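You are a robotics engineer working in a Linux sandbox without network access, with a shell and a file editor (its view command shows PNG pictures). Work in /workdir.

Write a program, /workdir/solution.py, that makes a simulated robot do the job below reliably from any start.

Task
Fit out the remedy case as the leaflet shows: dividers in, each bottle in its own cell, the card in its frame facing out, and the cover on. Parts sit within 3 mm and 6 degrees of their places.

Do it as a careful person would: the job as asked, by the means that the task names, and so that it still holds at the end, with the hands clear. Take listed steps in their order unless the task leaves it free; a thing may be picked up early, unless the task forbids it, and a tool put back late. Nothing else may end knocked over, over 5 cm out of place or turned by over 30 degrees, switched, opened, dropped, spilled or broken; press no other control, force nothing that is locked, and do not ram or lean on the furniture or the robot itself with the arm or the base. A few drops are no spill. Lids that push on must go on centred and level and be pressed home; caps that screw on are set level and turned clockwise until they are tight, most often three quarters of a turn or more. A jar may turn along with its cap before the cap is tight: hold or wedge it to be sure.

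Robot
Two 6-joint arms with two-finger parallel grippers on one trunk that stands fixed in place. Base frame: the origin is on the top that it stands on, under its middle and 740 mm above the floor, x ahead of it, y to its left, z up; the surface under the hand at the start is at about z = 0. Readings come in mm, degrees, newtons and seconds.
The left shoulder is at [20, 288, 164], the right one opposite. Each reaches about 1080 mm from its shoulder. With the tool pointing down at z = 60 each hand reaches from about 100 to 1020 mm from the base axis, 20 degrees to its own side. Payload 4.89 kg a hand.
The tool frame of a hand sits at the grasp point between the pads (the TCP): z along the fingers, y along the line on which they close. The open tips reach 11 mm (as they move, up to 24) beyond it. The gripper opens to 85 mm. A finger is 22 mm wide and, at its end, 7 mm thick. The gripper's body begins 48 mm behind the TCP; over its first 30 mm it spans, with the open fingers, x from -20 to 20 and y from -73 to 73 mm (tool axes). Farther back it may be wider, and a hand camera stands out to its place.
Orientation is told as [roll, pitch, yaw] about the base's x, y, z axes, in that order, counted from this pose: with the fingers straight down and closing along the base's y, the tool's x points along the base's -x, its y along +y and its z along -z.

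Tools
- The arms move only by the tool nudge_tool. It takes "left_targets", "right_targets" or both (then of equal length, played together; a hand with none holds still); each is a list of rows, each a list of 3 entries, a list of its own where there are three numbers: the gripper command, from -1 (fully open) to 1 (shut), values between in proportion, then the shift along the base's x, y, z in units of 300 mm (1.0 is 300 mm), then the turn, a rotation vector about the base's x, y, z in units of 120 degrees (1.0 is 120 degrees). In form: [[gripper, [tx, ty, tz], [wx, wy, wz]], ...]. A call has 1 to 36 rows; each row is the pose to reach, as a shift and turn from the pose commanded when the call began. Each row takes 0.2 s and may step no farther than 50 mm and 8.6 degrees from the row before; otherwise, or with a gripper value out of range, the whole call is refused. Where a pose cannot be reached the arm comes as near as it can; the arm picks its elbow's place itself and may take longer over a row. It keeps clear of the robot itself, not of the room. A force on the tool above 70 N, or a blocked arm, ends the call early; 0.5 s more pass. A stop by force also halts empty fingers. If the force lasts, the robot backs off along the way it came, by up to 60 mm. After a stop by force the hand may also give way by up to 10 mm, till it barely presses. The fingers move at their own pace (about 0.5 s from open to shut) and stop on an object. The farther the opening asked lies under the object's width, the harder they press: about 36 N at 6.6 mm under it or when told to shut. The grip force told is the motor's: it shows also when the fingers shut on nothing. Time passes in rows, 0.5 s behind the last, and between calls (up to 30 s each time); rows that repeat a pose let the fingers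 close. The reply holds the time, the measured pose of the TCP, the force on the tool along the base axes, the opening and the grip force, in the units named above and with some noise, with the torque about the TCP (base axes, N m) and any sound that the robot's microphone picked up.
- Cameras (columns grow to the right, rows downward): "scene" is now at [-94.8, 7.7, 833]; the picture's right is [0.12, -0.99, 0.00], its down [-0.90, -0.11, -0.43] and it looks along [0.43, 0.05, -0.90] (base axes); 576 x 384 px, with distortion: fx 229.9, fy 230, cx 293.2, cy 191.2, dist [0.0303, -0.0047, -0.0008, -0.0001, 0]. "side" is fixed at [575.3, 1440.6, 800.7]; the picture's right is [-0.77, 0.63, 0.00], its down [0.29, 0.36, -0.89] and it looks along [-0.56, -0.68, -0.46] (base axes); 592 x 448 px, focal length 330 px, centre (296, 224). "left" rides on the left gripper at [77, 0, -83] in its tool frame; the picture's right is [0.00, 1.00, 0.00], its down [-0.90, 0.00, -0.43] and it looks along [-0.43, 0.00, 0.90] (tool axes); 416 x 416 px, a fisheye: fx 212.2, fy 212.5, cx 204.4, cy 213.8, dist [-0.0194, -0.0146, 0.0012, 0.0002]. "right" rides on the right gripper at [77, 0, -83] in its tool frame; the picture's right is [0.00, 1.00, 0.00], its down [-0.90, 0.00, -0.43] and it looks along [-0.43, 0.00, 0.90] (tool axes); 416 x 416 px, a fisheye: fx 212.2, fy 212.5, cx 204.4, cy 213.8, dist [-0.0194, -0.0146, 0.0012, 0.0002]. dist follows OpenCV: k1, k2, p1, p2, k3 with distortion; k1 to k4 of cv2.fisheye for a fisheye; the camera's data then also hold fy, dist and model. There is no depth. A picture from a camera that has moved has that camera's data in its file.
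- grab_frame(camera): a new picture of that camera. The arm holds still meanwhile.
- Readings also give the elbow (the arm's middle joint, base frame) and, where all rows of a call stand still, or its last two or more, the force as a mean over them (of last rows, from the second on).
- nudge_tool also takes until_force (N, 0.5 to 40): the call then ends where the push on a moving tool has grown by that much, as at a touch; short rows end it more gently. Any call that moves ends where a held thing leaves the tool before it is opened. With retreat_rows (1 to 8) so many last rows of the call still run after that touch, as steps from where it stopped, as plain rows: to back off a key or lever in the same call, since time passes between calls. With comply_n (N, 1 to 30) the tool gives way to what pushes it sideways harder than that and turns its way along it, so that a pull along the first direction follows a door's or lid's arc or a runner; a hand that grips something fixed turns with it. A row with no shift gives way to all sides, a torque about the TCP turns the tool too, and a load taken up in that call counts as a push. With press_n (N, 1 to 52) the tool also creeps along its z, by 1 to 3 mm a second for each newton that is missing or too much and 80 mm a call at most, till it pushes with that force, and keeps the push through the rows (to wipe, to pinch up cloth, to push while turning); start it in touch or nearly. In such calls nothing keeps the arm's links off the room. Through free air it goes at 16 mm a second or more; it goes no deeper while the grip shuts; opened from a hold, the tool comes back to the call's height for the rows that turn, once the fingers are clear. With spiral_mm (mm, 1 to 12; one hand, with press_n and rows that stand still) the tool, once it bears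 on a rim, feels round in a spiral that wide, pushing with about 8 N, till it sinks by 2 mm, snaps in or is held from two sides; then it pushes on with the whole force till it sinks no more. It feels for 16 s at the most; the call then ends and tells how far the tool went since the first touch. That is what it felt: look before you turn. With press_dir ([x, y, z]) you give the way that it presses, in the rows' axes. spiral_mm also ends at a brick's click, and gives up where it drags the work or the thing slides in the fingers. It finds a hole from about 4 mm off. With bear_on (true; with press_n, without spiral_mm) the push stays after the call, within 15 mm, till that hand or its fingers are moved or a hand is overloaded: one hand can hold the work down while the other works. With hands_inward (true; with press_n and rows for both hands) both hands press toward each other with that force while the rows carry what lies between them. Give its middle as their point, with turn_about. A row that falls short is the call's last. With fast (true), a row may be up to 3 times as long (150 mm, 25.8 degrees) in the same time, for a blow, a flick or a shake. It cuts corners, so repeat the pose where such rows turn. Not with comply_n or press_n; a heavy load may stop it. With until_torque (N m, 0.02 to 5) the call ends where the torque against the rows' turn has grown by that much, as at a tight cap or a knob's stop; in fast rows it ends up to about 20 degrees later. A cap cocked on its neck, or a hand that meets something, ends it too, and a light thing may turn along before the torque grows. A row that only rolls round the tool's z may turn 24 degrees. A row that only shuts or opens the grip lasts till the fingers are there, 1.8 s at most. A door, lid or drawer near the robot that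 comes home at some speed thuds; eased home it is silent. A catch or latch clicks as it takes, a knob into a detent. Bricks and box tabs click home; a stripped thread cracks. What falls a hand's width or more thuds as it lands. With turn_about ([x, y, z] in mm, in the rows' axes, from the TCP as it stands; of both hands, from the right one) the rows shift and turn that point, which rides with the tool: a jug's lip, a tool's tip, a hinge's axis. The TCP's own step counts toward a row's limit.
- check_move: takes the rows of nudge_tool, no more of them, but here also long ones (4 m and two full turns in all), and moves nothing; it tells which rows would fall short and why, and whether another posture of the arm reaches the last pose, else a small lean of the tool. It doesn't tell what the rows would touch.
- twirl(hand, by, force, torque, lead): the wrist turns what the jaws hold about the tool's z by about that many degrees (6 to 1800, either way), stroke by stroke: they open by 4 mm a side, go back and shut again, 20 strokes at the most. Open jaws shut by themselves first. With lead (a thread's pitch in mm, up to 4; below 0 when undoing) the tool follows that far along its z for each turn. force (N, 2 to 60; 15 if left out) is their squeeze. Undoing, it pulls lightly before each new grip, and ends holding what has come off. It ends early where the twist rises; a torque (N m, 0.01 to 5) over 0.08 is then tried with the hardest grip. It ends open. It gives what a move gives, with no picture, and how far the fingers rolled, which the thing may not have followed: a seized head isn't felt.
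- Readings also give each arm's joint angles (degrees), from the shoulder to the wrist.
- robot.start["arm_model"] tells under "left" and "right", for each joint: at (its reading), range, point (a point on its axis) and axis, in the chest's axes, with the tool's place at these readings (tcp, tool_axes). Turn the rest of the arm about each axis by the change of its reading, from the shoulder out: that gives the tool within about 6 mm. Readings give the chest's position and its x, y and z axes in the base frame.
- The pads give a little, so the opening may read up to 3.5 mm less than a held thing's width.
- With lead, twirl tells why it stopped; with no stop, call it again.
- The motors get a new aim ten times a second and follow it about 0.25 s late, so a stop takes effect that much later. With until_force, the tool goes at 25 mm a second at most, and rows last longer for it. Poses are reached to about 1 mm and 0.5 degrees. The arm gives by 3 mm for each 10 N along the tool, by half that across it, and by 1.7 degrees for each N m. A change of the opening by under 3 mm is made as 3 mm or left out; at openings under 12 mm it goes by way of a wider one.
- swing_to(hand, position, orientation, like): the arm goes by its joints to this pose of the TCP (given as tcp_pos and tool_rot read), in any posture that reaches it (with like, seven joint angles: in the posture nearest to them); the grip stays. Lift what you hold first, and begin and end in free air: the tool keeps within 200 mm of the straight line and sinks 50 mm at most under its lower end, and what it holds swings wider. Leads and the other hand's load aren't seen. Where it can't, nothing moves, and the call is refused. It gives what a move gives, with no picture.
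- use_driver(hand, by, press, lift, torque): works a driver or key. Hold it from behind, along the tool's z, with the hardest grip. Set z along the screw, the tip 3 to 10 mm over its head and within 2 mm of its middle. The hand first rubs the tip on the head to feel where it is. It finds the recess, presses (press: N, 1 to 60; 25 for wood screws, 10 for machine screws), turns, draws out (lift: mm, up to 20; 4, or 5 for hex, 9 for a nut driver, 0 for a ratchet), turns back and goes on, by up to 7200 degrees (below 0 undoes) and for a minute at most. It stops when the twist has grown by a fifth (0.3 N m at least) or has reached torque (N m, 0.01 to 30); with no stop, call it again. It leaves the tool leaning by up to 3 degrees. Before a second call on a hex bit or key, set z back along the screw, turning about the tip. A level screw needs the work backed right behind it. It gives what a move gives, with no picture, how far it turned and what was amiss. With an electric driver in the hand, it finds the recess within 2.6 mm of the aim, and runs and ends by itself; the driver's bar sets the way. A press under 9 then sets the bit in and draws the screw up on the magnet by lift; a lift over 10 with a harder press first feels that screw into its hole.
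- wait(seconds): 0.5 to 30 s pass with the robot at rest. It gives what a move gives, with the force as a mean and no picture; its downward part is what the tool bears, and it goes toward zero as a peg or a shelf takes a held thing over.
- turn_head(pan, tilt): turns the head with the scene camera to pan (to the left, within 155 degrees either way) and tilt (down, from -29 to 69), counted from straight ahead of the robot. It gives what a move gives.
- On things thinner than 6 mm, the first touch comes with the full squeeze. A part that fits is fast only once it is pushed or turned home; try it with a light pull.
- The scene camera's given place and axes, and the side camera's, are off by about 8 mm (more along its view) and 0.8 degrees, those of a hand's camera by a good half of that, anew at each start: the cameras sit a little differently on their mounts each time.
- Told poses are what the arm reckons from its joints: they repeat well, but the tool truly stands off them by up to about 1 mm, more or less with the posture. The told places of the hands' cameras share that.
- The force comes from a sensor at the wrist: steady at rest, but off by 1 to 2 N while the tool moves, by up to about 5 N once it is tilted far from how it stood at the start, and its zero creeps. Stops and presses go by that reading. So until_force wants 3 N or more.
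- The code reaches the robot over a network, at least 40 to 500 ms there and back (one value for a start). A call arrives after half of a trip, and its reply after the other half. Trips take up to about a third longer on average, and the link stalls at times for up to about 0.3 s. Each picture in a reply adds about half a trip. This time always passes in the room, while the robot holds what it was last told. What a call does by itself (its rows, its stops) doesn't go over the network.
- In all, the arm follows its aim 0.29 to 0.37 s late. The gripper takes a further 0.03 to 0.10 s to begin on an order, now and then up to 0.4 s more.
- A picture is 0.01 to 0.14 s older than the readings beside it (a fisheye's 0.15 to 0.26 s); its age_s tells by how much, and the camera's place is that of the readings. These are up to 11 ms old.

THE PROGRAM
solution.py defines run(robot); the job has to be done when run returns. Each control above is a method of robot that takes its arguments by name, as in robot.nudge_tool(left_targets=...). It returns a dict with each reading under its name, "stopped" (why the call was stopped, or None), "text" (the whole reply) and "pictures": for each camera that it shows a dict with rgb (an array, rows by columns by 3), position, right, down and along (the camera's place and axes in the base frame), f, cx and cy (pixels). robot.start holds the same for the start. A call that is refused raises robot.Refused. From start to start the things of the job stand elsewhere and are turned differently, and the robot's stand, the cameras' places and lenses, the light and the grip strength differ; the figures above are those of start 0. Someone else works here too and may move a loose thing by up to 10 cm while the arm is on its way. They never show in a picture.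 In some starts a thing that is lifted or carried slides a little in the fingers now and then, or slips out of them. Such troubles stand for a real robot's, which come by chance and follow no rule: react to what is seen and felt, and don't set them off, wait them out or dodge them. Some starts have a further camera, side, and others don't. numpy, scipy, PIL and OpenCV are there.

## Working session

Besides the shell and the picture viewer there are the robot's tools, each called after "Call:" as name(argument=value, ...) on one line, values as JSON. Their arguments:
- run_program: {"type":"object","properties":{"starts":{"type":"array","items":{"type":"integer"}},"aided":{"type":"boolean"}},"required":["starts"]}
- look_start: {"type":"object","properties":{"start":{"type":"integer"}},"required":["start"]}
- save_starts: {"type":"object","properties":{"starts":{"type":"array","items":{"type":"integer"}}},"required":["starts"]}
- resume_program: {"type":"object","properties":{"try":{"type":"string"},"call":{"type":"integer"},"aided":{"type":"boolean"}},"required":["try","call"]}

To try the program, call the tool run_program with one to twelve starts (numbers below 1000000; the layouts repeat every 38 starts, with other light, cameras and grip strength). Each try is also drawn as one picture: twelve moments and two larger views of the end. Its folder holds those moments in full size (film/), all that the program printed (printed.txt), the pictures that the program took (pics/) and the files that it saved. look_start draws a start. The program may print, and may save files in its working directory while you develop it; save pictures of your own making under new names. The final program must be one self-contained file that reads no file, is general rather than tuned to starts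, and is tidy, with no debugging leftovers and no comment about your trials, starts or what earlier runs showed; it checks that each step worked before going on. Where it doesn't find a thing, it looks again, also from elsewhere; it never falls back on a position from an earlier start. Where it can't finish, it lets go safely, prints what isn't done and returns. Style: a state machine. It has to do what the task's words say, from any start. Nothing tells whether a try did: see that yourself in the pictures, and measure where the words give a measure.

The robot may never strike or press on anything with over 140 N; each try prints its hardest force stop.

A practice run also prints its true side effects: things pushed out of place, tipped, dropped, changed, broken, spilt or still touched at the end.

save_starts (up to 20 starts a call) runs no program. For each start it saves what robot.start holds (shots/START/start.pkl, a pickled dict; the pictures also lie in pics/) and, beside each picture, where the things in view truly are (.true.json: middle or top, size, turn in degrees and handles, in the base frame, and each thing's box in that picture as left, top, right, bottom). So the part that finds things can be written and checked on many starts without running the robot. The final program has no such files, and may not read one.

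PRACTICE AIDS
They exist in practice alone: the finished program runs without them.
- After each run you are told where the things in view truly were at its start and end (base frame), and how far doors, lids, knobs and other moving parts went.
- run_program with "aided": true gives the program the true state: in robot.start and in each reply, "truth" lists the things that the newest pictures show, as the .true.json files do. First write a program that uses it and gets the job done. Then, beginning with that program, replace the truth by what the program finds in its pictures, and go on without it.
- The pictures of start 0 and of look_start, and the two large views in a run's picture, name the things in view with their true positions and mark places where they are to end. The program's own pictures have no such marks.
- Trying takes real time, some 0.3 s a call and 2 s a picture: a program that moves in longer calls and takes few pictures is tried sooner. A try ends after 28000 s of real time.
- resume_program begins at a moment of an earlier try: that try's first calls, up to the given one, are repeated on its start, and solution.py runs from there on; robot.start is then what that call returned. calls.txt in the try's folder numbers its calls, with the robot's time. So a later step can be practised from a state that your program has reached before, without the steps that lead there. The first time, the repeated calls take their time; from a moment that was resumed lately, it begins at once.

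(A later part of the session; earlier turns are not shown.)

View /workdir/v/a.png

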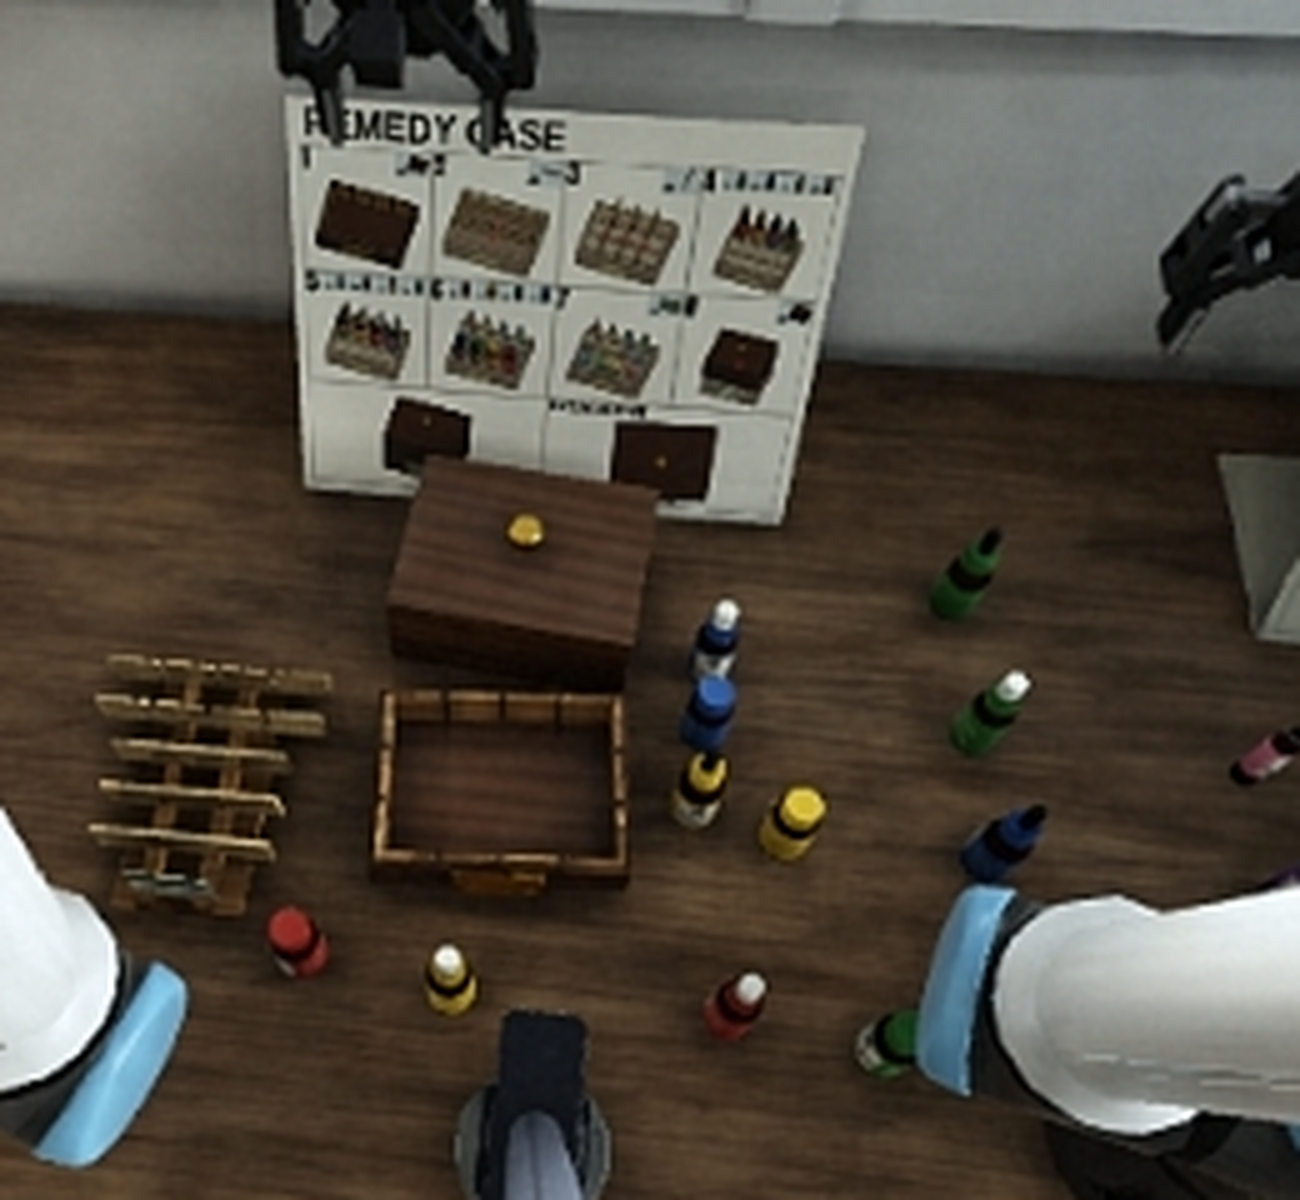

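View /workdir/v/m0.png

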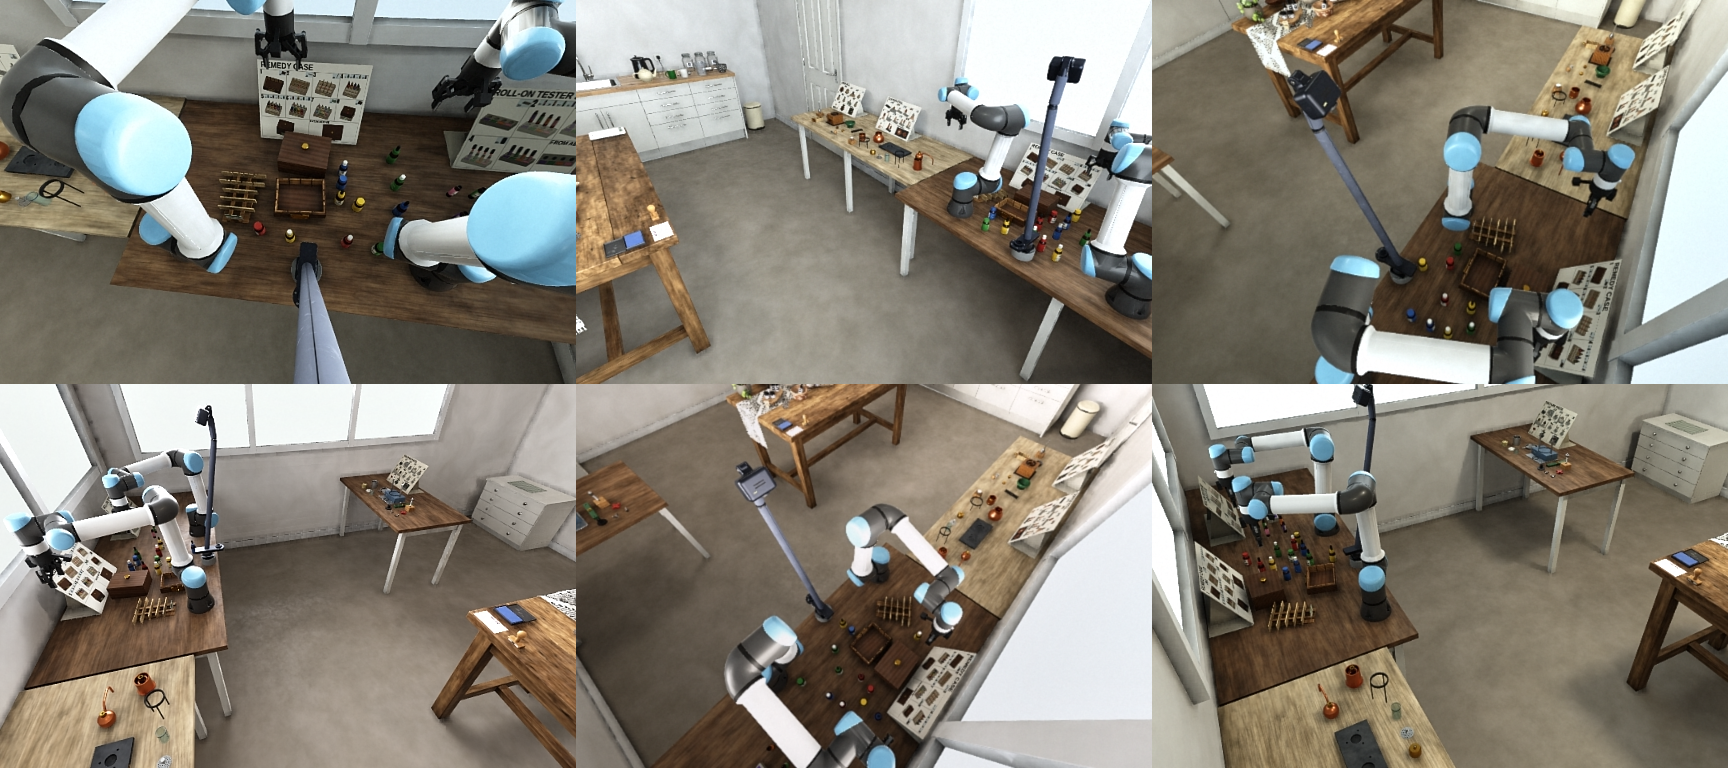

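```bash
cd /workdir; python3 -c "
import pickle,numpy as np
np.set_printoptions(precision=2,suppress=True,linewidth=200)
for s in range(38):
    d=pickle.load(open(f'shots/{s}/start.pkl','rb'))
    P=d['pictures']
    print(s,list(P),'scene',P['scene']['position'],P['scene']['along'],P['scene']['f'],d.get('head pan, tilt'),'L',d['left_tcp_pos'],d['left_tool_rot'],'R',d['right_tcp_pos'],d['right_tool_rot'])
for s in range(38):
    d=pickle.load(open(f'shots/{s}/start.pkl','rb'))
    P=d['pictures']
    print(s,[ (P[c]['rgb'].shape,P[c]['f'],P[c]['cx'],P[c]['cy'],P[c].get('model'),P[c].get('dist')) for c in ('left','right')], d['chest position'],d['arm_model']['left']['point'][0],d['arm_model']['right']['point'][0])
"
```

```text
0 ['scene', 'right', 'left', 'side'] scene [-94.8   7.7 833. ] [ 0.43  0.05 -0.9 ] 229.9 [6.8, 64.6] L [545.2, 131.6, 356.2] [-0.1, 0.0, 0.1] R [477.8, -380.2, 301.3] [-0.1, -0.2, 0.1]
1 ['scene', 'right', 'left', 'side'] scene [-1325.9  -463.1  1116.4] [ 0.53  0.66 -0.53] 323.7 None L [342.6, 747.0, 355.3] [0.1, 0.2, 0.1] R [559.8, -39.1, 263.0] [0.0, 0.0, 0.0]
2 ['scene', 'right', 'left', 'side'] scene [ 433.8 -380.2 1343.3] [-0.29  0.52 -0.8 ] 323.3 None L [575.2, 479.7, 316.7] [0.0, 0.0, 0.0] R [555.8, -76.6, 354.8] [0.1, -0.1, 0.0]
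3 ['scene', 'right', 'left', 'side'] scene [-127.3 1689.1 1162.4] [-0.2  -0.76 -0.62] 283.2 None L [590.3, 493.0, 356.4] [0.0, 0.0, 0.0] R [387.6, 23.1, 325.1] [0.0, 0.0, 0.0]
4 ['scene', 'right', 'left', 'side'] scene [ 546.3 -257.5 1431.7] [-0.32  0.37 -0.87] 256.9 None L [553.5, 220.7, 252.4] [0.0, 0.0, 0.0] R [642.2, -295.3, 278.0] [0.0, 0.0, 0.0]
5 ['scene', 'right', 'left', 'side'] scene [ 526.3 2078.5 1492. ] [-0.39 -0.7  -0.6 ] 463.2 None L [467.4, 86.3, 344.0] [-0.1, -0.1, 0.0] R [515.9, -377.7, 328.0] [-0.1, -0.1, 0.0]
6 ['scene', 'right', 'left', 'side'] scene [-542.  -738.9 1344.7] [ 0.17  0.61 -0.77] 336.9 None L [520.2, 432.7, 330.0] [0.0, 0.0, 0.0] R [560.1, -31.3, 327.5] [0.0, 0.0, 0.0]
7 ['scene', 'right', 'left', 'side'] scene [ 325.9 -266.6 1463.4] [-0.23  0.41 -0.88] 275.0 None L [469.8, 378.6, 285.7] [0.0, 0.0, 0.0] R [554.0, -88.2, 296.7] [0.0, 0.0, 0.0]
8 ['scene', 'right', 'left', 'side'] scene [ 220.9 1617.2  986.6] [-0.39 -0.75 -0.54] 302.3 None L [551.8, 100.4, 313.6] [0.0, 0.0, 0.0] R [614.0, -436.8, 329.9] [0.0, 0.0, 0.0]
9 ['scene', 'right', 'left', 'side'] scene [ 444.1 1417.  1126.4] [-0.46 -0.6  -0.65] 328.1 None L [544.4, 134.2, 276.1] [0.0, 0.1, 0.1] R [644.5, -377.5, 266.3] [-0.1, 0.0, 0.1]
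10 ['scene', 'right', 'left', 'side'] scene [ 261.6 1939.2 1186.2] [-0.35 -0.76 -0.54] 375.2 None L [511.4, 230.8, 351.2] [0.0, 0.0, -0.1] R [571.8, -260.3, 318.8] [0.0, 0.0, 0.0]
11 ['scene', 'right', 'left', 'side'] scene [ 380.  1907.2 1194.5] [-0.39 -0.72 -0.57] 380.2 None L [591.6, 257.9, 301.2] [0.0, 0.0, 0.0] R [512.8, -227.4, 321.1] [0.0, 0.0, 0.0]
12 ['scene', 'right', 'left', 'side'] scene [ 521.4 1467.1 1036.6] [-0.5  -0.6  -0.63] 321.2 None L [557.4, 310.5, 346.6] [0.0, 0.0, 0.0] R [539.5, -153.7, 251.0] [0.0, 0.0, 0.0]
13 ['scene', 'right', 'left', 'side'] scene [ 428.7 1423.7 1012.9] [-0.47 -0.63 -0.62] 308.7 None L [542.8, 145.2, 276.8] [0.2, -0.2, 0.0] R [501.9, -251.0, 285.7] [-0.2, 0.0, 0.1]
14 ['scene', 'right', 'left', 'side'] scene [-1251.9  -586.8  1093.5] [ 0.49  0.69 -0.54] 342.3 None L [179.4, 808.1, 278.9] [-0.1, -0.1, 0.0] R [385.2, 51.2, 303.4] [0.0, 0.0, -0.1]
15 ['scene', 'right', 'left', 'side'] scene [ 574.8  106.4 1556.6] [-0.46  0.01 -0.89] 296.5 None L [608.2, 82.9, 280.7] [0.0, 0.0, 0.1] R [544.9, -510.4, 265.0] [0.0, 0.0, 0.1]
16 ['scene', 'right', 'left', 'side'] scene [ 431.4 -245.5 1475.3] [-0.29  0.35 -0.89] 257.0 None L [568.9, 229.7, 325.3] [-0.1, 0.0, 0.1] R [572.3, -267.8, 316.4] [0.0, -0.1, 0.0]
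17 ['scene', 'right', 'left', 'side'] scene [-580.5 1937.5 1429.5] [ 0.05 -0.73 -0.69] 406.5 None L [607.7, 419.9, 262.4] [-0.1, 0.0, 0.2] R [539.9, -154.2, 260.4] [0.0, -0.1, 0.0]
18 ['scene', 'right', 'left', 'side'] scene [-377.7 1844.4 1349.9] [-0.08 -0.79 -0.61] 390.5 None L [551.5, 103.2, 332.0] [0.1, 0.0, 0.0] R [570.4, -500.0, 337.0] [0.0, 0.0, 0.0]
19 ['scene', 'right', 'left', 'side'] scene [ -763.3 -1018.8  1515.1] [ 0.23  0.66 -0.72] 413.7 None L [541.7, 313.2, 266.7] [0.1, 0.0, 0.0] R [539.0, -157.6, 289.4] [-0.1, 0.0, 0.0]
20 ['scene', 'right', 'left', 'side'] scene [ 617.8  731.8 1432.1] [-0.46 -0.22 -0.86] 363.0 None L [441.8, 473.0, 293.9] [0.0, 0.0, 0.0] R [561.3, -19.0, 257.0] [0.0, -0.1, 0.0]
21 ['scene', 'right', 'left', 'side'] scene [ 584.6 -255.3 1457.6] [-0.4   0.32 -0.86] 266.4 None L [547.8, 121.7, 257.4] [0.0, 0.0, 0.0] R [600.0, -473.0, 341.5] [0.0, 0.0, 0.0]
22 ['scene', 'right', 'left', 'side'] scene [-378.8 1613.6 1220.6] [-0.1  -0.7  -0.71] 307.8 None L [542.9, 141.4, 334.1] [-0.1, 0.0, 0.1] R [555.5, -330.8, 256.2] [0.0, 0.0, 0.0]
23 ['scene', 'right', 'left', 'side'] scene [ 431.2 1573.3  997.4] [-0.46 -0.67 -0.58] 308.8 None L [458.4, 466.5, 354.5] [0.0, -0.1, 0.0] R [474.0, 27.3, 304.9] [0.0, 0.0, 0.0]
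24 ['scene', 'right', 'left', 'side'] scene [ 652.4 -346.  1340.2] [-0.41  0.33 -0.85] 244.9 None L [560.5, -21.0, 314.1] [0.0, 0.0, 0.0] R [387.0, -473.3, 288.4] [0.1, 0.1, 0.0]
25 ['scene', 'right', 'left', 'side'] scene [ 578.8  346.8 1501.3] [-0.45 -0.08 -0.89] 312.7 None L [618.9, 284.5, 343.3] [0.0, 0.0, 0.0] R [528.9, -185.8, 339.1] [0.0, 0.1, 0.0]
26 ['scene', 'right', 'left', 'side'] scene [ 352.1 1505.7 1037.2] [-0.42 -0.66 -0.62] 312.2 None L [601.9, 185.6, 255.3] [0.0, 0.0, 0.0] R [548.1, -230.7, 256.5] [0.0, 0.0, 0.0]
27 ['scene', 'right', 'left', 'side'] scene [ 474.1 1288.6 1254.9] [-0.46 -0.5  -0.74] 346.4 None L [543.8, 138.9, 317.4] [0.0, 0.0, 0.1] R [644.4, -298.5, 293.6] [0.0, 0.0, 0.1]
28 ['scene', 'right', 'left', 'side'] scene [ 543.4  -57.5 1478.6] [-0.39  0.2  -0.9 ] 234.1 None L [505.6, 242.4, 318.8] [0.0, -0.1, -0.1] R [523.7, -201.1, 342.9] [0.0, 0.0, 0.0]
29 ['scene', 'right', 'left', 'side'] scene [-95.4   1.2 832. ] [ 0.42  0.01 -0.91] 227.4 [1.0, 65.4] L [552.1, 97.9, 312.2] [0.0, 0.0, -0.1] R [382.8, -280.4, 347.9] [0.0, 0.0, 0.0]
30 ['scene', 'right', 'left', 'side'] scene [ 425.9  922.3 1501.7] [-0.39 -0.29 -0.87] 341.2 None L [556.8, 391.8, 270.2] [0.0, 0.0, 0.0] R [557.4, -63.8, 263.3] [0.1, 0.1, -0.1]
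31 ['scene', 'right', 'left', 'side'] scene [ 414.7 1878.5 1194.6] [-0.44 -0.71 -0.54] 387.4 None L [571.0, 175.4, 266.1] [0.0, 0.0, 0.1] R [476.2, -295.9, 274.3] [0.1, 0.0, 0.1]
32 ['scene', 'right', 'left', 'side'] scene [ 397.  -224.8 1511.3] [-0.25  0.34 -0.91] 251.4 None L [500.7, 253.4, 262.4] [0.0, 0.0, 0.0] R [613.8, -207.5, 280.7] [0.0, -0.1, 0.0]
33 ['scene', 'right', 'left', 'side'] scene [-91.5 -10.9 828.7] [ 0.44 -0.07 -0.9 ] 236.7 [-9.1, 63.8] L [553.3, 91.8, 337.8] [0.0, 0.0, 0.1] R [555.2, -494.0, 317.9] [0.0, 0.0, 0.1]
34 ['scene', 'right', 'left', 'side'] scene [ 647.7  -61.7 1445.7] [-0.5   0.09 -0.86] 277.8 None L [560.7, 18.3, 349.9] [0.0, 0.0, 0.0] R [453.8, -470.0, 304.8] [0.0, 0.0, 0.0]
35 ['scene', 'right', 'left', 'side'] scene [ 618.4 -352.7 1337.8] [-0.36  0.41 -0.84] 265.0 None L [533.4, 171.9, 323.8] [-0.2, 0.1, 0.2] R [625.8, -381.5, 259.1] [-0.2, -0.1, 0.2]
36 ['scene', 'right', 'left', 'side'] scene [ -633.  -1317.2  1473.2] [ 0.15  0.7  -0.7 ] 424.7 None L [556.5, 72.9, 300.2] [-0.1, 0.0, 0.0] R [513.7, -282.1, 272.2] [0.0, 0.0, 0.0]
37 ['scene', 'right', 'left', 'side'] scene [ 595.9  258.5 1543.5] [-0.45 -0.06 -0.89] 313.2 None L [625.5, 62.2, 258.2] [0.0, -0.1, 0.0] R [537.0, -480.8, 323.6] [0.0, 0.0, 0.1]
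0 [((416, 416, 3), 212.2, 204.4, 213.8, 'fisheye', array([-0.02, -0.01,  0.  ,  0.  ])), ((416, 416, 3), 212.2, 204.4, 213.8, 'fisheye', array([-0.02, -0.01,  0.  ,  0.  ]))] [0.0, 0.1, 164.0] [60.0, 420.0, 0.0] [60.0, -420.0, 0.0]
1 [((416, 416, 3), 212.2, 204.4, 213.8, 'fisheye', array([-0.02, -0.01,  0.  ,  0.  ])), ((416, 416, 3), 212.2, 204.4, 213.8, 'fisheye', array([-0.02, -0.01,  0.  ,  0.  ]))] [-0.1, 0.0, 164.1] [60.0, 420.0, 0.0] [60.0, -420.0, 0.0]
2 [((416, 416, 3), 212.2, 204.4, 213.8, 'fisheye', array([-0.02, -0.01,  0.  ,  0.  ])), ((416, 416, 3), 212.2, 204.4, 213.8, 'fisheye', array([-0.02, -0.01,  0.  ,  0.  ]))] [0.2, 0.0, 163.9] [60.0, 420.0, 0.0] [60.0, -420.0, 0.0]
3 [((416, 416, 3), 212.2, 204.4, 213.8, 'fisheye', array([-0.02, -0.01,  0.  ,  0.  ])), ((416, 416, 3), 212.2, 204.4, 213.8, 'fisheye', array([-0.02, -0.01,  0.  ,  0.  ]))] [-0.1, -0.1, 164.0] [60.0, 420.0, 0.0] [60.0, -420.0, 0.0]
4 [((416, 416, 3), 212.2, 204.4, 213.8, 'fisheye', array([-0.02, -0.01,  0.  ,  0.  ])), ((416, 416, 3), 212.2, 204.4, 213.8, 'fisheye', array([-0.02, -0.01,  0.  ,  0.  ]))] [0.0, 0.3, 163.9] [60.0, 420.0, 0.0] [60.0, -420.0, 0.0]
5 [((416, 416, 3), 212.2, 204.4, 213.8, 'fisheye', array([-0.02, -0.01,  0.  ,  0.  ])), ((416, 416, 3), 212.2, 204.4, 213.8, 'fisheye', array([-0.02, -0.01,  0.  ,  0.  ]))] [-0.0, -0.1, 164.1] [60.0, 420.0, 0.0] [60.0, -420.0, 0.0]
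6 [((416, 416, 3), 212.2, 204.4, 213.8, 'fisheye', array([-0.02, -0.01,  0.  ,  0.  ])), ((416, 416, 3), 212.2, 204.4, 213.8, 'fisheye', array([-0.02, -0.01,  0.  ,  0.  ]))] [-0.0, 0.0, 164.0] [60.0, 420.0, 0.0] [60.0, -420.0, 0.0]
7 [((416, 416, 3), 212.2, 204.4, 213.8, 'fisheye', array([-0.02, -0.01,  0.  ,  0.  ])), ((416, 416, 3), 212.2, 204.4, 213.8, 'fisheye', array([-0.02, -0.01,  0.  ,  0.  ]))] [0.2, -0.0, 164.1] [60.0, 420.0, 0.0] [60.0, -420.0, 0.0]
8 [((416, 416, 3), 212.2, 204.4, 213.8, 'fisheye', array([-0.02, -0.01,  0.  ,  0.  ])), ((416, 416, 3), 212.2, 204.4, 213.8, 'fisheye', array([-0.02, -0.01,  0.  ,  0.  ]))] [0.1, -0.1, 163.9] [60.0, 420.0, 0.0] [60.0, -420.0, 0.0]
9 [((416, 416, 3), 212.2, 204.4, 213.8, 'fisheye', array([-0.02, -0.01,  0.  ,  0.  ])), ((416, 416, 3), 212.2, 204.4, 213.8, 'fisheye', array([-0.02, -0.01,  0.  ,  0.  ]))] [0.0, -0.0, 164.0] [60.0, 420.0, 0.0] [60.0, -420.0, 0.0]
10 [((416, 416, 3), 212.2, 204.4, 213.8, 'fisheye', array([-0.02, -0.01,  0.  ,  0.  ])), ((416, 416, 3), 212.2, 204.4, 213.8, 'fisheye', array([-0.02, -0.01,  0.  ,  0.  ]))] [-0.1, -0.0, 164.0] [60.0, 420.0, 0.0] [60.0, -420.0, 0.0]
11 [((416, 416, 3), 212.2, 204.4, 213.8, 'fisheye', array([-0.02, -0.01,  0.  ,  0.  ])), ((416, 416, 3), 212.2, 204.4, 213.8, 'fisheye', array([-0.02, -0.01,  0.  ,  0.  ]))] [0.1, 0.2, 163.9] [60.0, 420.0, 0.0] [60.0, -420.0, 0.0]
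12 [((416, 416, 3), 212.2, 204.4, 213.8, 'fisheye', array([-0.02, -0.01,  0.  ,  0.  ])), ((416, 416, 3), 212.2, 204.4, 213.8, 'fisheye', array([-0.02, -0.01,  0.  ,  0.  ]))] [-0.1, -0.1, 163.9] [60.0, 420.0, 0.0] [60.0, -420.0, 0.0]
13 [((416, 416, 3), 212.2, 204.4, 213.8, 'fisheye', array([-0.02, -0.01,  0.  ,  0.  ])), ((416, 416, 3), 212.2, 204.4, 213.8, 'fisheye', array([-0.02, -0.01,  0.  ,  0.  ]))] [-0.1, 0.1, 163.9] [60.0, 420.0, 0.0] [60.0, -420.0, 0.0]
14 [((416, 416, 3), 212.2, 204.4, 213.8, 'fisheye', array([-0.02, -0.01,  0.  ,  0.  ])), ((416, 416, 3), 212.2, 204.4, 213.8, 'fisheye', array([-0.02, -0.01,  0.  ,  0.  ]))] [0.0, 0.1, 163.9] [60.0, 420.0, 0.0] [60.0, -420.0, 0.0]
15 [((416, 416, 3), 212.2, 204.4, 213.8, 'fisheye', array([-0.02, -0.01,  0.  ,  0.  ])), ((416, 416, 3), 212.2, 204.4, 213.8, 'fisheye', array([-0.02, -0.01,  0.  ,  0.  ]))] [-0.0, 0.1, 164.0] [60.0, 420.0, 0.0] [60.0, -420.0, 0.0]
16 [((416, 416, 3), 212.2, 204.4, 213.8, 'fisheye', array([-0.02, -0.01,  0.  ,  0.  ])), ((416, 416, 3), 212.2, 204.4, 213.8, 'fisheye', array([-0.02, -0.01,  0.  ,  0.  ]))] [0.1, -0.1, 164.1] [60.0, 420.0, 0.0] [60.0, -420.0, 0.0]
17 [((416, 416, 3), 212.2, 204.4, 213.8, 'fisheye', array([-0.02, -0.01,  0.  ,  0.  ])), ((416, 416, 3), 212.2, 204.4, 213.8, 'fisheye', array([-0.02, -0.01,  0.  ,  0.  ]))] [-0.2, 0.1, 163.9] [60.0, 420.0, 0.0] [60.0, -420.0, 0.0]
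18 [((416, 416, 3), 212.2, 204.4, 213.8, 'fisheye', array([-0.02, -0.01,  0.  ,  0.  ])), ((416, 416, 3), 212.2, 204.4, 213.8, 'fisheye', array([-0.02, -0.01,  0.  ,  0.  ]))] [0.1, -0.2, 164.1] [60.0, 420.0, 0.0] [60.0, -420.0, 0.0]
19 [((416, 416, 3), 212.2, 204.4, 213.8, 'fisheye', array([-0.02, -0.01,  0.  ,  0.  ])), ((416, 416, 3), 212.2, 204.4, 213.8, 'fisheye', array([-0.02, -0.01,  0.  ,  0.  ]))] [-0.1, -0.1, 164.1] [60.0, 420.0, 0.0] [60.0, -420.0, 0.0]
20 [((416, 416, 3), 212.2, 204.4, 213.8, 'fisheye', array([-0.02, -0.01,  0.  ,  0.  ])), ((416, 416, 3), 212.2, 204.4, 213.8, 'fisheye', array([-0.02, -0.01,  0.  ,  0.  ]))] [-0.0, -0.3, 163.9] [60.0, 420.0, 0.0] [60.0, -420.0, 0.0]
21 [((416, 416, 3), 212.2, 204.4, 213.8, 'fisheye', array([-0.02, -0.01,  0.  ,  0.  ])), ((416, 416, 3), 212.2, 204.4, 213.8, 'fisheye', array([-0.02, -0.01,  0.  ,  0.  ]))] [0.0, -0.1, 164.1] [60.0, 420.0, 0.0] [60.0, -420.0, 0.0]
22 [((416, 416, 3), 212.2, 204.4, 213.8, 'fisheye', array([-0.02, -0.01,  0.  ,  0.  ])), ((416, 416, 3), 212.2, 204.4, 213.8, 'fisheye', array([-0.02, -0.01,  0.  ,  0.  ]))] [0.1, 0.2, 164.0] [60.0, 420.0, 0.0] [60.0, -420.0, 0.0]
23 [((416, 416, 3), 212.2, 204.4, 213.8, 'fisheye', array([-0.02, -0.01,  0.  ,  0.  ])), ((416, 416, 3), 212.2, 204.4, 213.8, 'fisheye', array([-0.02, -0.01,  0.  ,  0.  ]))] [-0.0, 0.1, 164.1] [60.0, 420.0, 0.0] [60.0, -420.0, 0.0]
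24 [((416, 416, 3), 212.2, 204.4, 213.8, 'fisheye', array([-0.02, -0.01,  0.  ,  0.  ])), ((416, 416, 3), 212.2, 204.4, 213.8, 'fisheye', array([-0.02, -0.01,  0.  ,  0.  ]))] [-0.1, -0.1, 163.9] [60.0, 420.0, 0.0] [60.0, -420.0, 0.0]
25 [((416, 416, 3), 212.2, 204.4, 213.8, 'fisheye', array([-0.02, -0.01,  0.  ,  0.  ])), ((416, 416, 3), 212.2, 204.4, 213.8, 'fisheye', array([-0.02, -0.01,  0.  ,  0.  ]))] [-0.2, 0.1, 164.2] [60.0, 420.0, 0.0] [60.0, -420.0, 0.0]
26 [((416, 416, 3), 212.2, 204.4, 213.8, 'fisheye', array([-0.02, -0.01,  0.  ,  0.  ])), ((416, 416, 3), 212.2, 204.4, 213.8, 'fisheye', array([-0.02, -0.01,  0.  ,  0.  ]))] [-0.0, -0.0, 164.1] [60.0, 420.0, 0.0] [60.0, -420.0, 0.0]
27 [((416, 416, 3), 212.2, 204.4, 213.8, 'fisheye', array([-0.02, -0.01,  0.  ,  0.  ])), ((416, 416, 3), 212.2, 204.4, 213.8, 'fisheye', array([-0.02, -0.01,  0.  ,  0.  ]))] [-0.1, 0.1, 164.1] [60.0, 420.0, 0.0] [60.0, -420.0, 0.0]
28 [((416, 416, 3), 212.2, 204.4, 213.8, 'fisheye', array([-0.02, -0.01,  0.  ,  0.  ])), ((416, 416, 3), 212.2, 204.4, 213.8, 'fisheye', array([-0.02, -0.01,  0.  ,  0.  ]))] [-0.0, -0.0, 164.0] [60.0, 420.0, 0.0] [60.0, -420.0, 0.0]
29 [((416, 416, 3), 212.2, 204.4, 213.8, 'fisheye', array([-0.02, -0.01,  0.  ,  0.  ])), ((416, 416, 3), 212.2, 204.4, 213.8, 'fisheye', array([-0.02, -0.01,  0.  ,  0.  ]))] [-0.0, -0.1, 164.1] [60.0, 420.0, 0.0] [60.0, -420.0, 0.0]
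30 [((416, 416, 3), 212.2, 204.4, 213.8, 'fisheye', array([-0.02, -0.01,  0.  ,  0.  ])), ((416, 416, 3), 212.2, 204.4, 213.8, 'fisheye', array([-0.02, -0.01,  0.  ,  0.  ]))] [0.0, -0.1, 164.1] [60.0, 420.0, 0.0] [60.0, -420.0, 0.0]
31 [((416, 416, 3), 212.2, 204.4, 213.8, 'fisheye', array([-0.02, -0.01,  0.  ,  0.  ])), ((416, 416, 3), 212.2, 204.4, 213.8, 'fisheye', array([-0.02, -0.01,  0.  ,  0.  ]))] [-0.0, -0.1, 164.1] [60.0, 420.0, 0.0] [60.0, -420.0, 0.0]
32 [((416, 416, 3), 212.2, 204.4, 213.8, 'fisheye', array([-0.02, -0.01,  0.  ,  0.  ])), ((416, 416, 3), 212.2, 204.4, 213.8, 'fisheye', array([-0.02, -0.01,  0.  ,  0.  ]))] [-0.0, 0.0, 164.0] [60.0, 420.0, 0.0] [60.0, -420.0, 0.0]
33 [((416, 416, 3), 212.2, 204.4, 213.8, 'fisheye', array([-0.02, -0.01,  0.  ,  0.  ])), ((416, 416, 3), 212.2, 204.4, 213.8, 'fisheye', array([-0.02, -0.01,  0.  ,  0.  ]))] [0.1, -0.0, 163.8] [60.0, 420.0, 0.0] [60.0, -420.0, 0.0]
34 [((416, 416, 3), 212.2, 204.4, 213.8, 'fisheye', array([-0.02, -0.01,  0.  ,  0.  ])), ((416, 416, 3), 212.2, 204.4, 213.8, 'fisheye', array([-0.02, -0.01,  0.  ,  0.  ]))] [-0.1, 0.1, 164.0] [60.0, 420.0, 0.0] [60.0, -420.0, 0.0]
35 [((416, 416, 3), 212.2, 204.4, 213.8, 'fisheye', array([-0.02, -0.01,  0.  ,  0.  ])), ((416, 416, 3), 212.2, 204.4, 213.8, 'fisheye', array([-0.02, -0.01,  0.  ,  0.  ]))] [-0.0, -0.0, 164.0] [60.0, 420.0, 0.0] [60.0, -420.0, 0.0]
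36 [((416, 416, 3), 212.2, 204.4, 213.8, 'fisheye', array([-0.02, -0.01,  0.  ,  0.  ])), ((416, 416, 3), 212.2, 204.4, 213.8, 'fisheye', array([-0.02, -0.01,  0.  ,  0.  ]))] [-0.1, 0.1, 164.0] [60.0, 420.0, 0.0] [60.0, -420.0, 0.0]
37 [((416, 416, 3), 212.2, 204.4, 213.8, 'fisheye', array([-0.02, -0.01,  0.  ,  0.  ])), ((416, 416, 3), 212.2, 204.4, 213.8, 'fisheye', array([-0.02, -0.01,  0.  ,  0.  ]))] [0.0, 0.2, 163.8] [60.0, 420.0, 0.0] [60.0, -420.0, 0.0]
```

Call:
look_start(start=29)

```text
time_s: 0.0
left_tcp_pos: [552.1, 97.9, 312.2]
left_tool_rot: [0.0, 0.0, -0.1]
left_contact_force: [0.0, 0.0, 0.0]
left_wrist_torque: [0.0, 0.0, 0.0]
left_grip_width: 85.2
left_grip_force: 0.0
left_joint angles: [20.0, 11.0, 0.0, 82.9, 94.0, 90.0, 20.0]
left_elbow: [133.9, 385.9, 581.0]
right_tcp_pos: [382.8, -280.4, 347.9]
right_tool_rot: [0.0, 0.0, 0.0]
right_contact_force: [0.0, 0.0, 0.0]
right_wrist_torque: [0.0, 0.0, 0.0]
right_grip_width: 85.2
right_grip_force: 0.1
right_joint angles: [0.9, -22.9, 0.0, 107.9, 85.0, 90.0, 0.9]
right_elbow: [-106.0, -416.1, 556.0]
chest position: [-0.0, -0.1, 164.1]
chest axes: [[1.0, 0.0, 0.0], [0.0, 1.0, 0.0], [0.0, 0.0, 1.0]]
head pan, tilt: [1.0, 65.4]
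pictures: runs/003_start29/pics/000_scene.png, runs/003_start29/pics/000_right.png, runs/003_start29/pics/000_left.png, runs/003_start29/pics/000_side.png
```

```bash
cd /workdir; python3 -c "
from PIL import Image
import numpy as np
ims=[Image.open(f'shots/{s}/pics/000_left.png').rotate(180) for s in [0,5,8,9,13,15,18,21,22,27,29,33]]
M=Image.new('RGB',(416*4,416*3))
for j,im in enumerate(ims): M.paste(im,((j%4)*416,(j//4)*416))
M.save('v/a.png')
"
```

```text
(no output)
```

View /workdir/v/a.png

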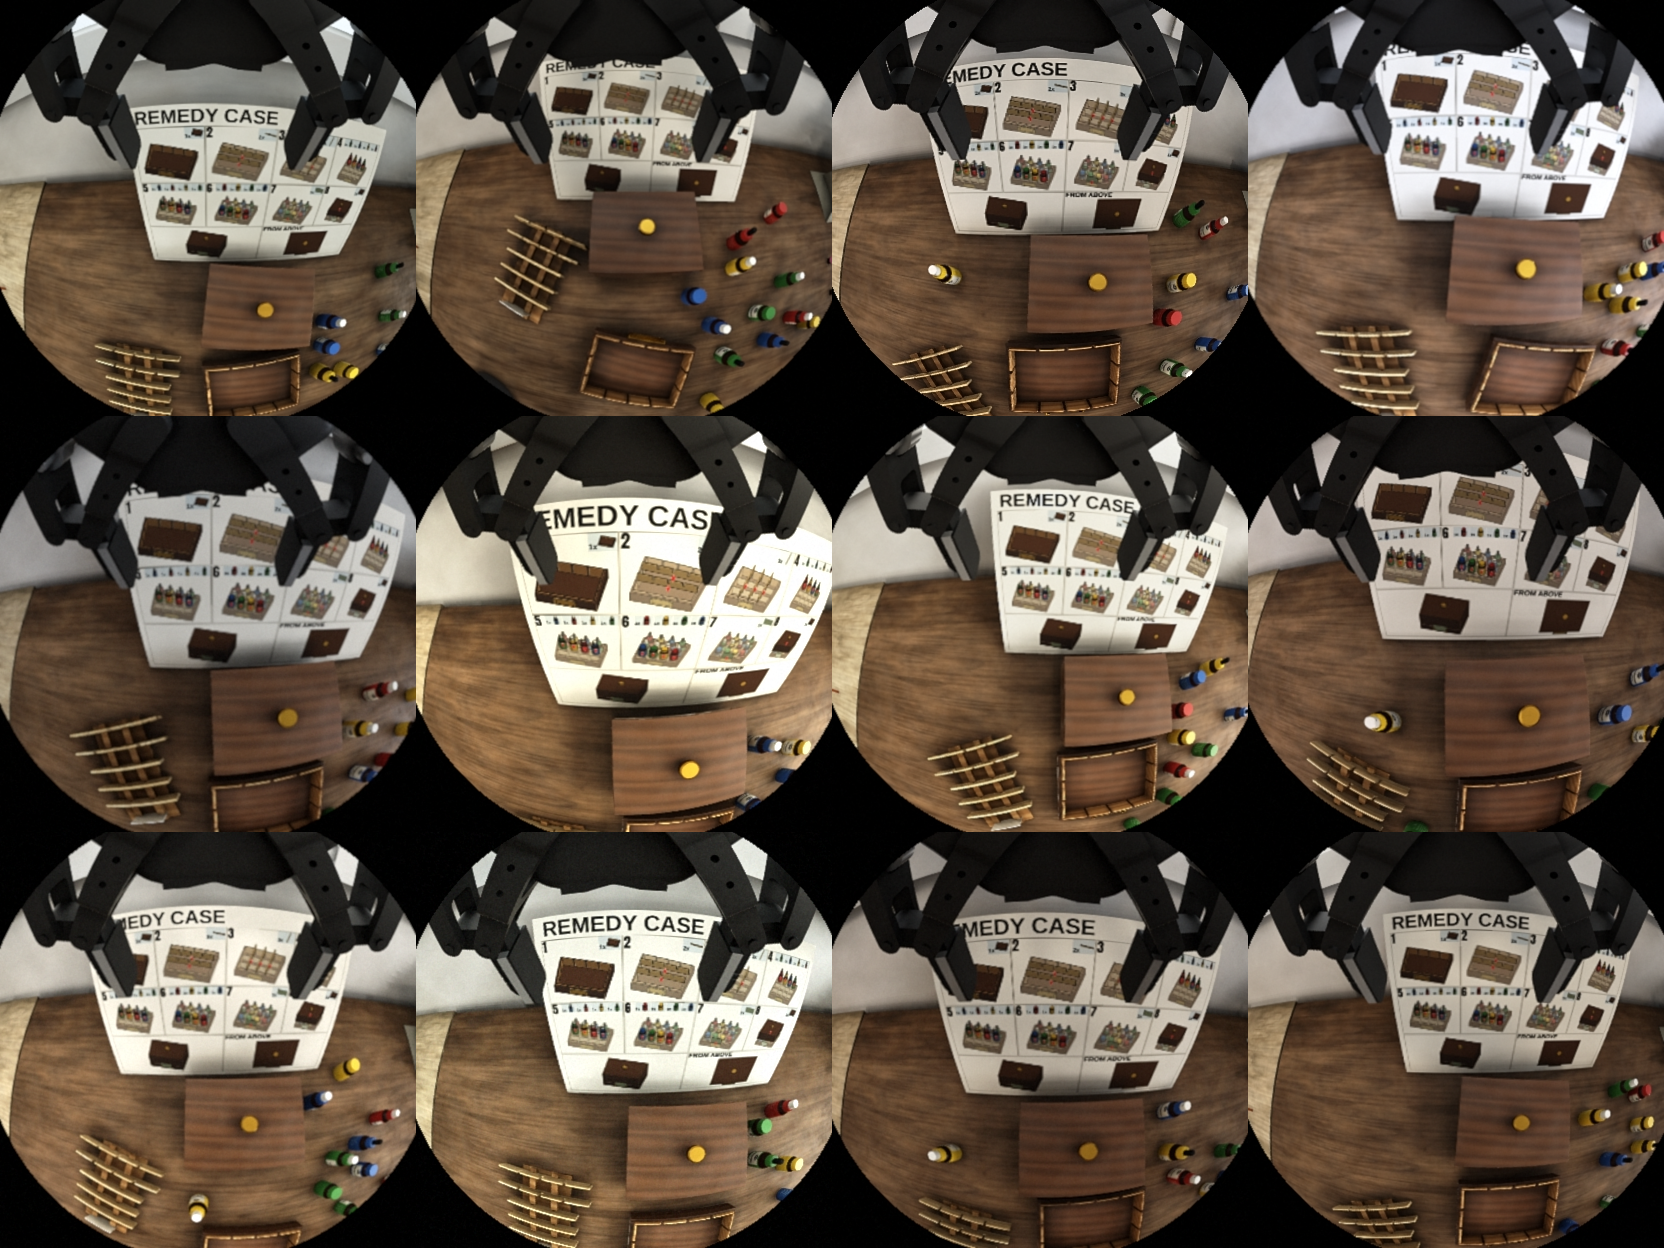

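```bash
mkdir -p /workdir/dev; cd /workdir; cat > dev/base.py <<'EOF'
import numpy as np, cv2, pickle, time
from scipy.spatial.transform import Rotation as Rot
R0=np.diag([-1.,1,-1])
def rpy(r,p,y): return Rot.from_euler('xyz',[r,p,y],degrees=True).as_matrix()@R0
class H:
    def __init__(s,robot):
        s.r=robot; s.last=robot.start; s.cmd={}; s.g={'left':-1.,'right':-1.}; s.n=0
        for h in ('left','right'): s.cmd[h]=s.pose(h)
    def pose(s,h):
        return np.array(s.last[h+'_tcp_pos'],float), rpy(*s.last[h+'_tool_rot'])
    def move(s,h,p=None,R=None,g=None,step=40,hold=0,**kw):
        p0,Rc=s.cmd[h]
        p=p0 if p is None else np.array(p,float); R=Rc if R is None else R
        if g is not None: s.g[h]=g
        w=Rot.from_matrix(R@Rc.T).as_rotvec(degrees=True)
        n=int(max(1,np.ceil(np.linalg.norm(p-p0)/step),np.ceil(np.linalg.norm(w)/8)))
        rows=[[s.g[h],list((p-p0)*(i+1)/n/300),list(w*(i+1)/n/120)] for i in range(n)]
        rows+= [rows[-1]]*hold
        s.last=s.r.nudge_tool(**{h+'_targets':rows},**kw)
        s.cmd[h]=(p,R)
        if s.last['stopped']:
            print('STOP',s.last['stopped']); s.cmd[h]=s.pose(h)
        print(h,'->',np.round(p,1),s.last[h+'_tcp_pos'],s.last[h+'_tool_rot'],s.last[h+'_contact_force'],s.last[h+'_grip_width'],s.last['time_s'],list(s.last.get('pictures',{})))
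        return s.last
    def snap(s,h,name):
        r=s.r.grab_frame(camera=h)
        d=dict(r['pictures'][h]); d['reply']={k:v for k,v in r.items() if k not in('pictures',)}
        pickle.dump(d,open(f'{name}.pkl','wb'))
        return d
CAM=np.array([77.,0,-83])
def campose(c,R): return np.array(c)-R@CAM
EOF
cat dev/base.py > solution.py; cat >> solution.py <<'EOF'
def run(robot):
    s=H(robot)
    r=s.move('left',[450,131,380]); print(r['text'])
    r=robot.grab_frame(camera='left'); print(r['text'], r.keys())
    # leaflet
    R=rpy(0,-25,0)
    for i,c in enumerate([[450,40,330],[500,130,300],[500,40,300],[500,-50,300]]):
        s.move('left',campose(c,R),R); s.snap('left',f'leaf{i}')
    R=rpy(0,25.5,0)
    s.move('left',[400,40,330],rpy(0,0,0))
    for i,c in enumerate([[257,46,400],[257,46,250],[257,280,250],[150,280,220]]):
        s.move('left',campose(c,R),R); s.snap('left',f'top{i}')
    R=rpy(0,0,0)
    for i,c in enumerate([[80,280,200],[100,46,230]]):
        s.move('left',campose(c,R),R); s.snap('left',f'obl{i}')
EOF
```

```text
(no output)
```

Call:
run_program(starts=[0], aided=true)

```text
start 0: the program ran to its end; ended at 23 s after 23 calls; force stops 0; side effects: none; picture: runs/004_start0/film.png
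truly, at the start (base frame, mm): walnut remedy case middle [257.0, 46.0, 24.0], turned -86.0 degrees; long divider middle [299.0, 280.0, 22.0], turned -90.0 degrees; long divider middle [335.0, 280.0, 22.0], turned -90.0 degrees; short divider middle [191.0, 279.0, 22.0], turned -90.0 degrees; short divider middle [227.0, 279.0, 22.0], turned -90.0 degrees; short divider middle [263.0, 280.0, 22.0], turned -90.0 degrees; yarrow dropper bottle middle [176.0, -314.0, 52.0], turned 82.0 degrees; arnica dropper bottle middle [269.0, -102.0, 52.0], turned -89.0 degrees; valerian dropper bottle middle [247.0, -320.0, 52.0], turned 103.0 degrees; nettle dropper bottle middle [476.0, -310.0, 52.0], turned 32.0 degrees; sage spray bottle middle [351.0, -317.0, 47.0], turned 90.0 degrees; chamomile spray bottle middle [106.0, 67.0, 47.0], turned 80.0 degrees; hawthorn spray bottle middle [109.0, -131.0, 47.0], turned 107.0 degrees; juniper spray bottle middle [392.0, -110.0, 47.0], turned -91.0 degrees; skullcap pill bottle middle [335.0, -108.0, 35.0], turned 81.0 degrees; fennel pill bottle middle [96.0, -238.0, 35.0], turned -179.0 degrees
truly, at the end (base frame, mm): walnut remedy case middle [257.0, 46.0, 24.0], turned -86.0 degrees; long divider middle [299.0, 280.0, 22.0], turned -90.0 degrees; long divider middle [335.0, 280.0, 22.0], turned -90.0 degrees; short divider middle [191.0, 279.0, 22.0], turned -90.0 degrees; short divider middle [227.0, 279.0, 22.0], turned -90.0 degrees; short divider middle [263.0, 280.0, 22.0], turned -90.0 degrees; yarrow dropper bottle middle [176.0, -314.0, 52.0], turned 82.0 degrees; arnica dropper bottle middle [269.0, -102.0, 52.0], turned -89.0 degrees; valerian dropper bottle middle [247.0, -320.0, 52.0], turned 103.0 degrees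; nettle dropper bottle middle [476.0, -310.0, 52.0], turned 32.0 degrees; sage spray bottle middle [351.0, -317.0, 47.0], turned 90.0 degrees; chamomile spray bottle middle [106.0, 67.0, 47.0], turned 80.0 degrees; hawthorn spray bottle middle [109.0, -131.0, 47.0], turned 107.0 degrees; juniper spray bottle middle [392.0, -110.0, 47.0], turned -91.0 degrees; skullcap pill bottle middle [335.0, -108.0, 35.0], turned 81.0 degrees; fennel pill bottle middle [96.0, -238.0, 35.0], turned -179.0 degrees
left -> [450. 131. 380.] [450.4, 131.2, 380.3] [-0.1, -0.1, 0.1] [0.2, 0.0, -0.2] 85.1 1.5 []
time_s: 1.5
left_tcp_pos: [450.4, 131.2, 380.3]
left_tool_rot: [-0.1, -0.1, 0.1]
left_contact_force: [0.2, 0.0, -0.2]
left_wrist_torque: [0.0, 0.03, -0.01]
left_grip_width: 85.1
left_grip_force: 0.1
left_joint angles: [20.5, -3.3, 0.0, 88.3, 85.2, 90.0, 20.6]
left_elbow: [34.9, 421.8, 588.1]
right_tcp_pos: [477.8, -380.2, 301.2]
right_tool_rot: [-0.1, -0.2, 0.1]
right_contact_force: [-0.3, 0.1, 0.3]
right_wrist_torque: [-0.02, -0.05, -0.01]
right_grip_width: 85.1
right_grip_force: 0.0
right_joint angles: [-13.1, -12.7, 0.0, 107.9, 95.4, 90.1, -13.2]
right_elbow: [-29.1, -392.2, 578.9]
left joints allow a turn about the tool's z of: [190.0, -150.0]
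chest position: [0.0, 0.1, 164.0]
chest axes: [[1.0, 0.0001, 0.0], [-0.0001, 1.0, 0.0], [0.0, 0.0, 1.0]]
head pan, tilt: [6.8, 64.6]
taken dict_keys(['stopped', 'text', 'taken', 'truth', 'pictures'])
left -> [554.9  40.  287.3] [554.8, 40.2, 287.6] [0.2, -24.8, -0.2] [-1.3, 0.1, -0.6] 85.1 3.6 []
left -> [604.9 130.  257.3] [604.9, 129.8, 258.0] [-0.1, -24.9, -0.3] [-0.3, -0.7, -0.5] 85.1 5.4 []
left -> [604.9  40.  257.3] [604.4, 39.9, 257.3] [0.2, -24.9, -0.3] [-1.0, 0.9, -0.7] 85.1 7.2 []
left -> [604.9 -50.  257.3] [604.9, -50.6, 257.7] [0.2, -24.9, -0.3] [-1.0, 0.6, -0.1] 85.1 9.0 []
left -> [400.  40. 330.] [399.8, 39.5, 330.1] [0.1, -0.4, -0.1] [-0.7, -0.2, -0.2] 85.1 11.3 []
left -> [290.8  46.  291.9] [290.9, 45.8, 292.0] [0.1, 25.3, 0.1] [0.9, -0.1, 0.2] 85.1 13.0 []
left -> [290.8  46.  141.9] [290.6, 45.3, 141.9] [0.2, 25.6, 0.2] [0.7, -0.1, 0.8] 85.1 14.9 []
left -> [290.8 280.  141.9] [290.6, 279.8, 141.5] [-0.2, 25.5, -0.1] [0.3, -0.8, 0.5] 85.1 17.2 []
left -> [183.8 280.  111.9] [184.2, 279.7, 112.0] [0.0, 25.4, -0.1] [1.1, 0.0, 0.1] 85.1 18.9 []
left -> [157. 280. 117.] [176.4, 279.9, 113.4] [0.1, 17.8, 0.0] [0.8, 0.0, 0.3] 85.1 20.4 []
left -> [177.  46. 147.] [195.5, 46.1, 143.6] [0.4, 17.8, 0.0] [0.6, -0.2, -0.1] 85.1 22.8 []
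```

```bash
cd /workdir; ls runs/004_start0 runs/004_start0/*/; cat runs/004_start0/calls.txt; cat > dev/show.py <<'EOF'
import sys,pickle,numpy as np,cv2
from PIL import Image
def load(f): return pickle.load(open(f,'rb'))
def sheet(ims,out,cols=2,scale=2,rot=True):
    ims=[np.rot90(i,2) if rot else i for i in ims]
    ims=[cv2.resize(np.ascontiguousarray(i),None,fx=scale,fy=scale,interpolation=cv2.INTER_CUBIC) for i in ims]
    h=max(i.shape[0] for i in ims); w=max(i.shape[1] for i in ims)
    M=np.zeros((h*((len(ims)+cols-1)//cols),w*cols,3),np.uint8)
    for j,i in enumerate(ims): M[(j//cols)*h:(j//cols)*h+i.shape[0],(j%cols)*w:(j%cols)*w+i.shape[1]]=i if i.ndim==3 else i[...,None]
    Image.fromarray(M).save(out)
if __name__=='__main__':
    out,cols,scale=sys.argv[1],int(sys.argv[2]),float(sys.argv[3])
    sheet([load(f)['rgb'] if f.endswith('pkl') else np.array(Image.open(f).convert('RGB')) for f in sys.argv[4:]],out,cols,scale)
EOF
D=runs/004_start0; F=$(find $D -name 'leaf?.pkl' | sort); python3 dev/show.py v/a.png 2 2.2 $F; python3 dev/show.py v/b.png 2 2.2 $(find $D -name 'top?.pkl' | sort)
```

```text
runs/004_start0:
calls.txt
film
film.png
leaf0.pkl
leaf1.pkl
leaf2.pkl
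leaf3.pkl
obl0.pkl
obl1.pkl
pics
printed.txt
solution.py
top0.pkl
top1.pkl
top2.pkl
top3.pkl

runs/004_start0/film/:
00_0s.png
01_0s.png
02_5s.png
03_5s.png
04_11s.png
05_11s.png
06_17s.png
07_17s.png
08_23s.png
09_23s.png
10_23s.png
11_23s.png

runs/004_start0/pics/:
000_left.json
000_left.png
000_right.json
000_right.png
000_scene.json
000_scene.png
000_side.json
000_side.png
002_left.json
002_left.png
004_left.json
004_left.png
007_left.json
007_left.png
009_left.json
009_left.png
011_left.json
011_left.png
015_left.json
015_left.png
017_left.json
017_left.png
020_left.json
020_left.png
022_left.json
022_left.png
024_left.json
024_left.png
027_left.json
027_left.png
1 1.5 s nudge_tool
2 1.6 s grab_frame
3 3.6 s nudge_tool
4 3.8 s grab_frame
5 5.4 s nudge_tool
6 5.6 s grab_frame
7 7.2 s nudge_tool
8 7.5 s grab_frame
9 9.0 s nudge_tool
10 9.2 s grab_frame
11 11.3 s nudge_tool
12 13.0 s nudge_tool
13 13.2 s grab_frame
14 14.9 s nudge_tool
15 15.1 s grab_frame
16 17.2 s nudge_tool
17 17.4 s grab_frame
18 18.9 s nudge_tool
19 19.1 s grab_frame
20 20.4 s nudge_tool
21 20.6 s grab_frame
22 22.8 s nudge_tool
23 23.0 s grab_frame
```

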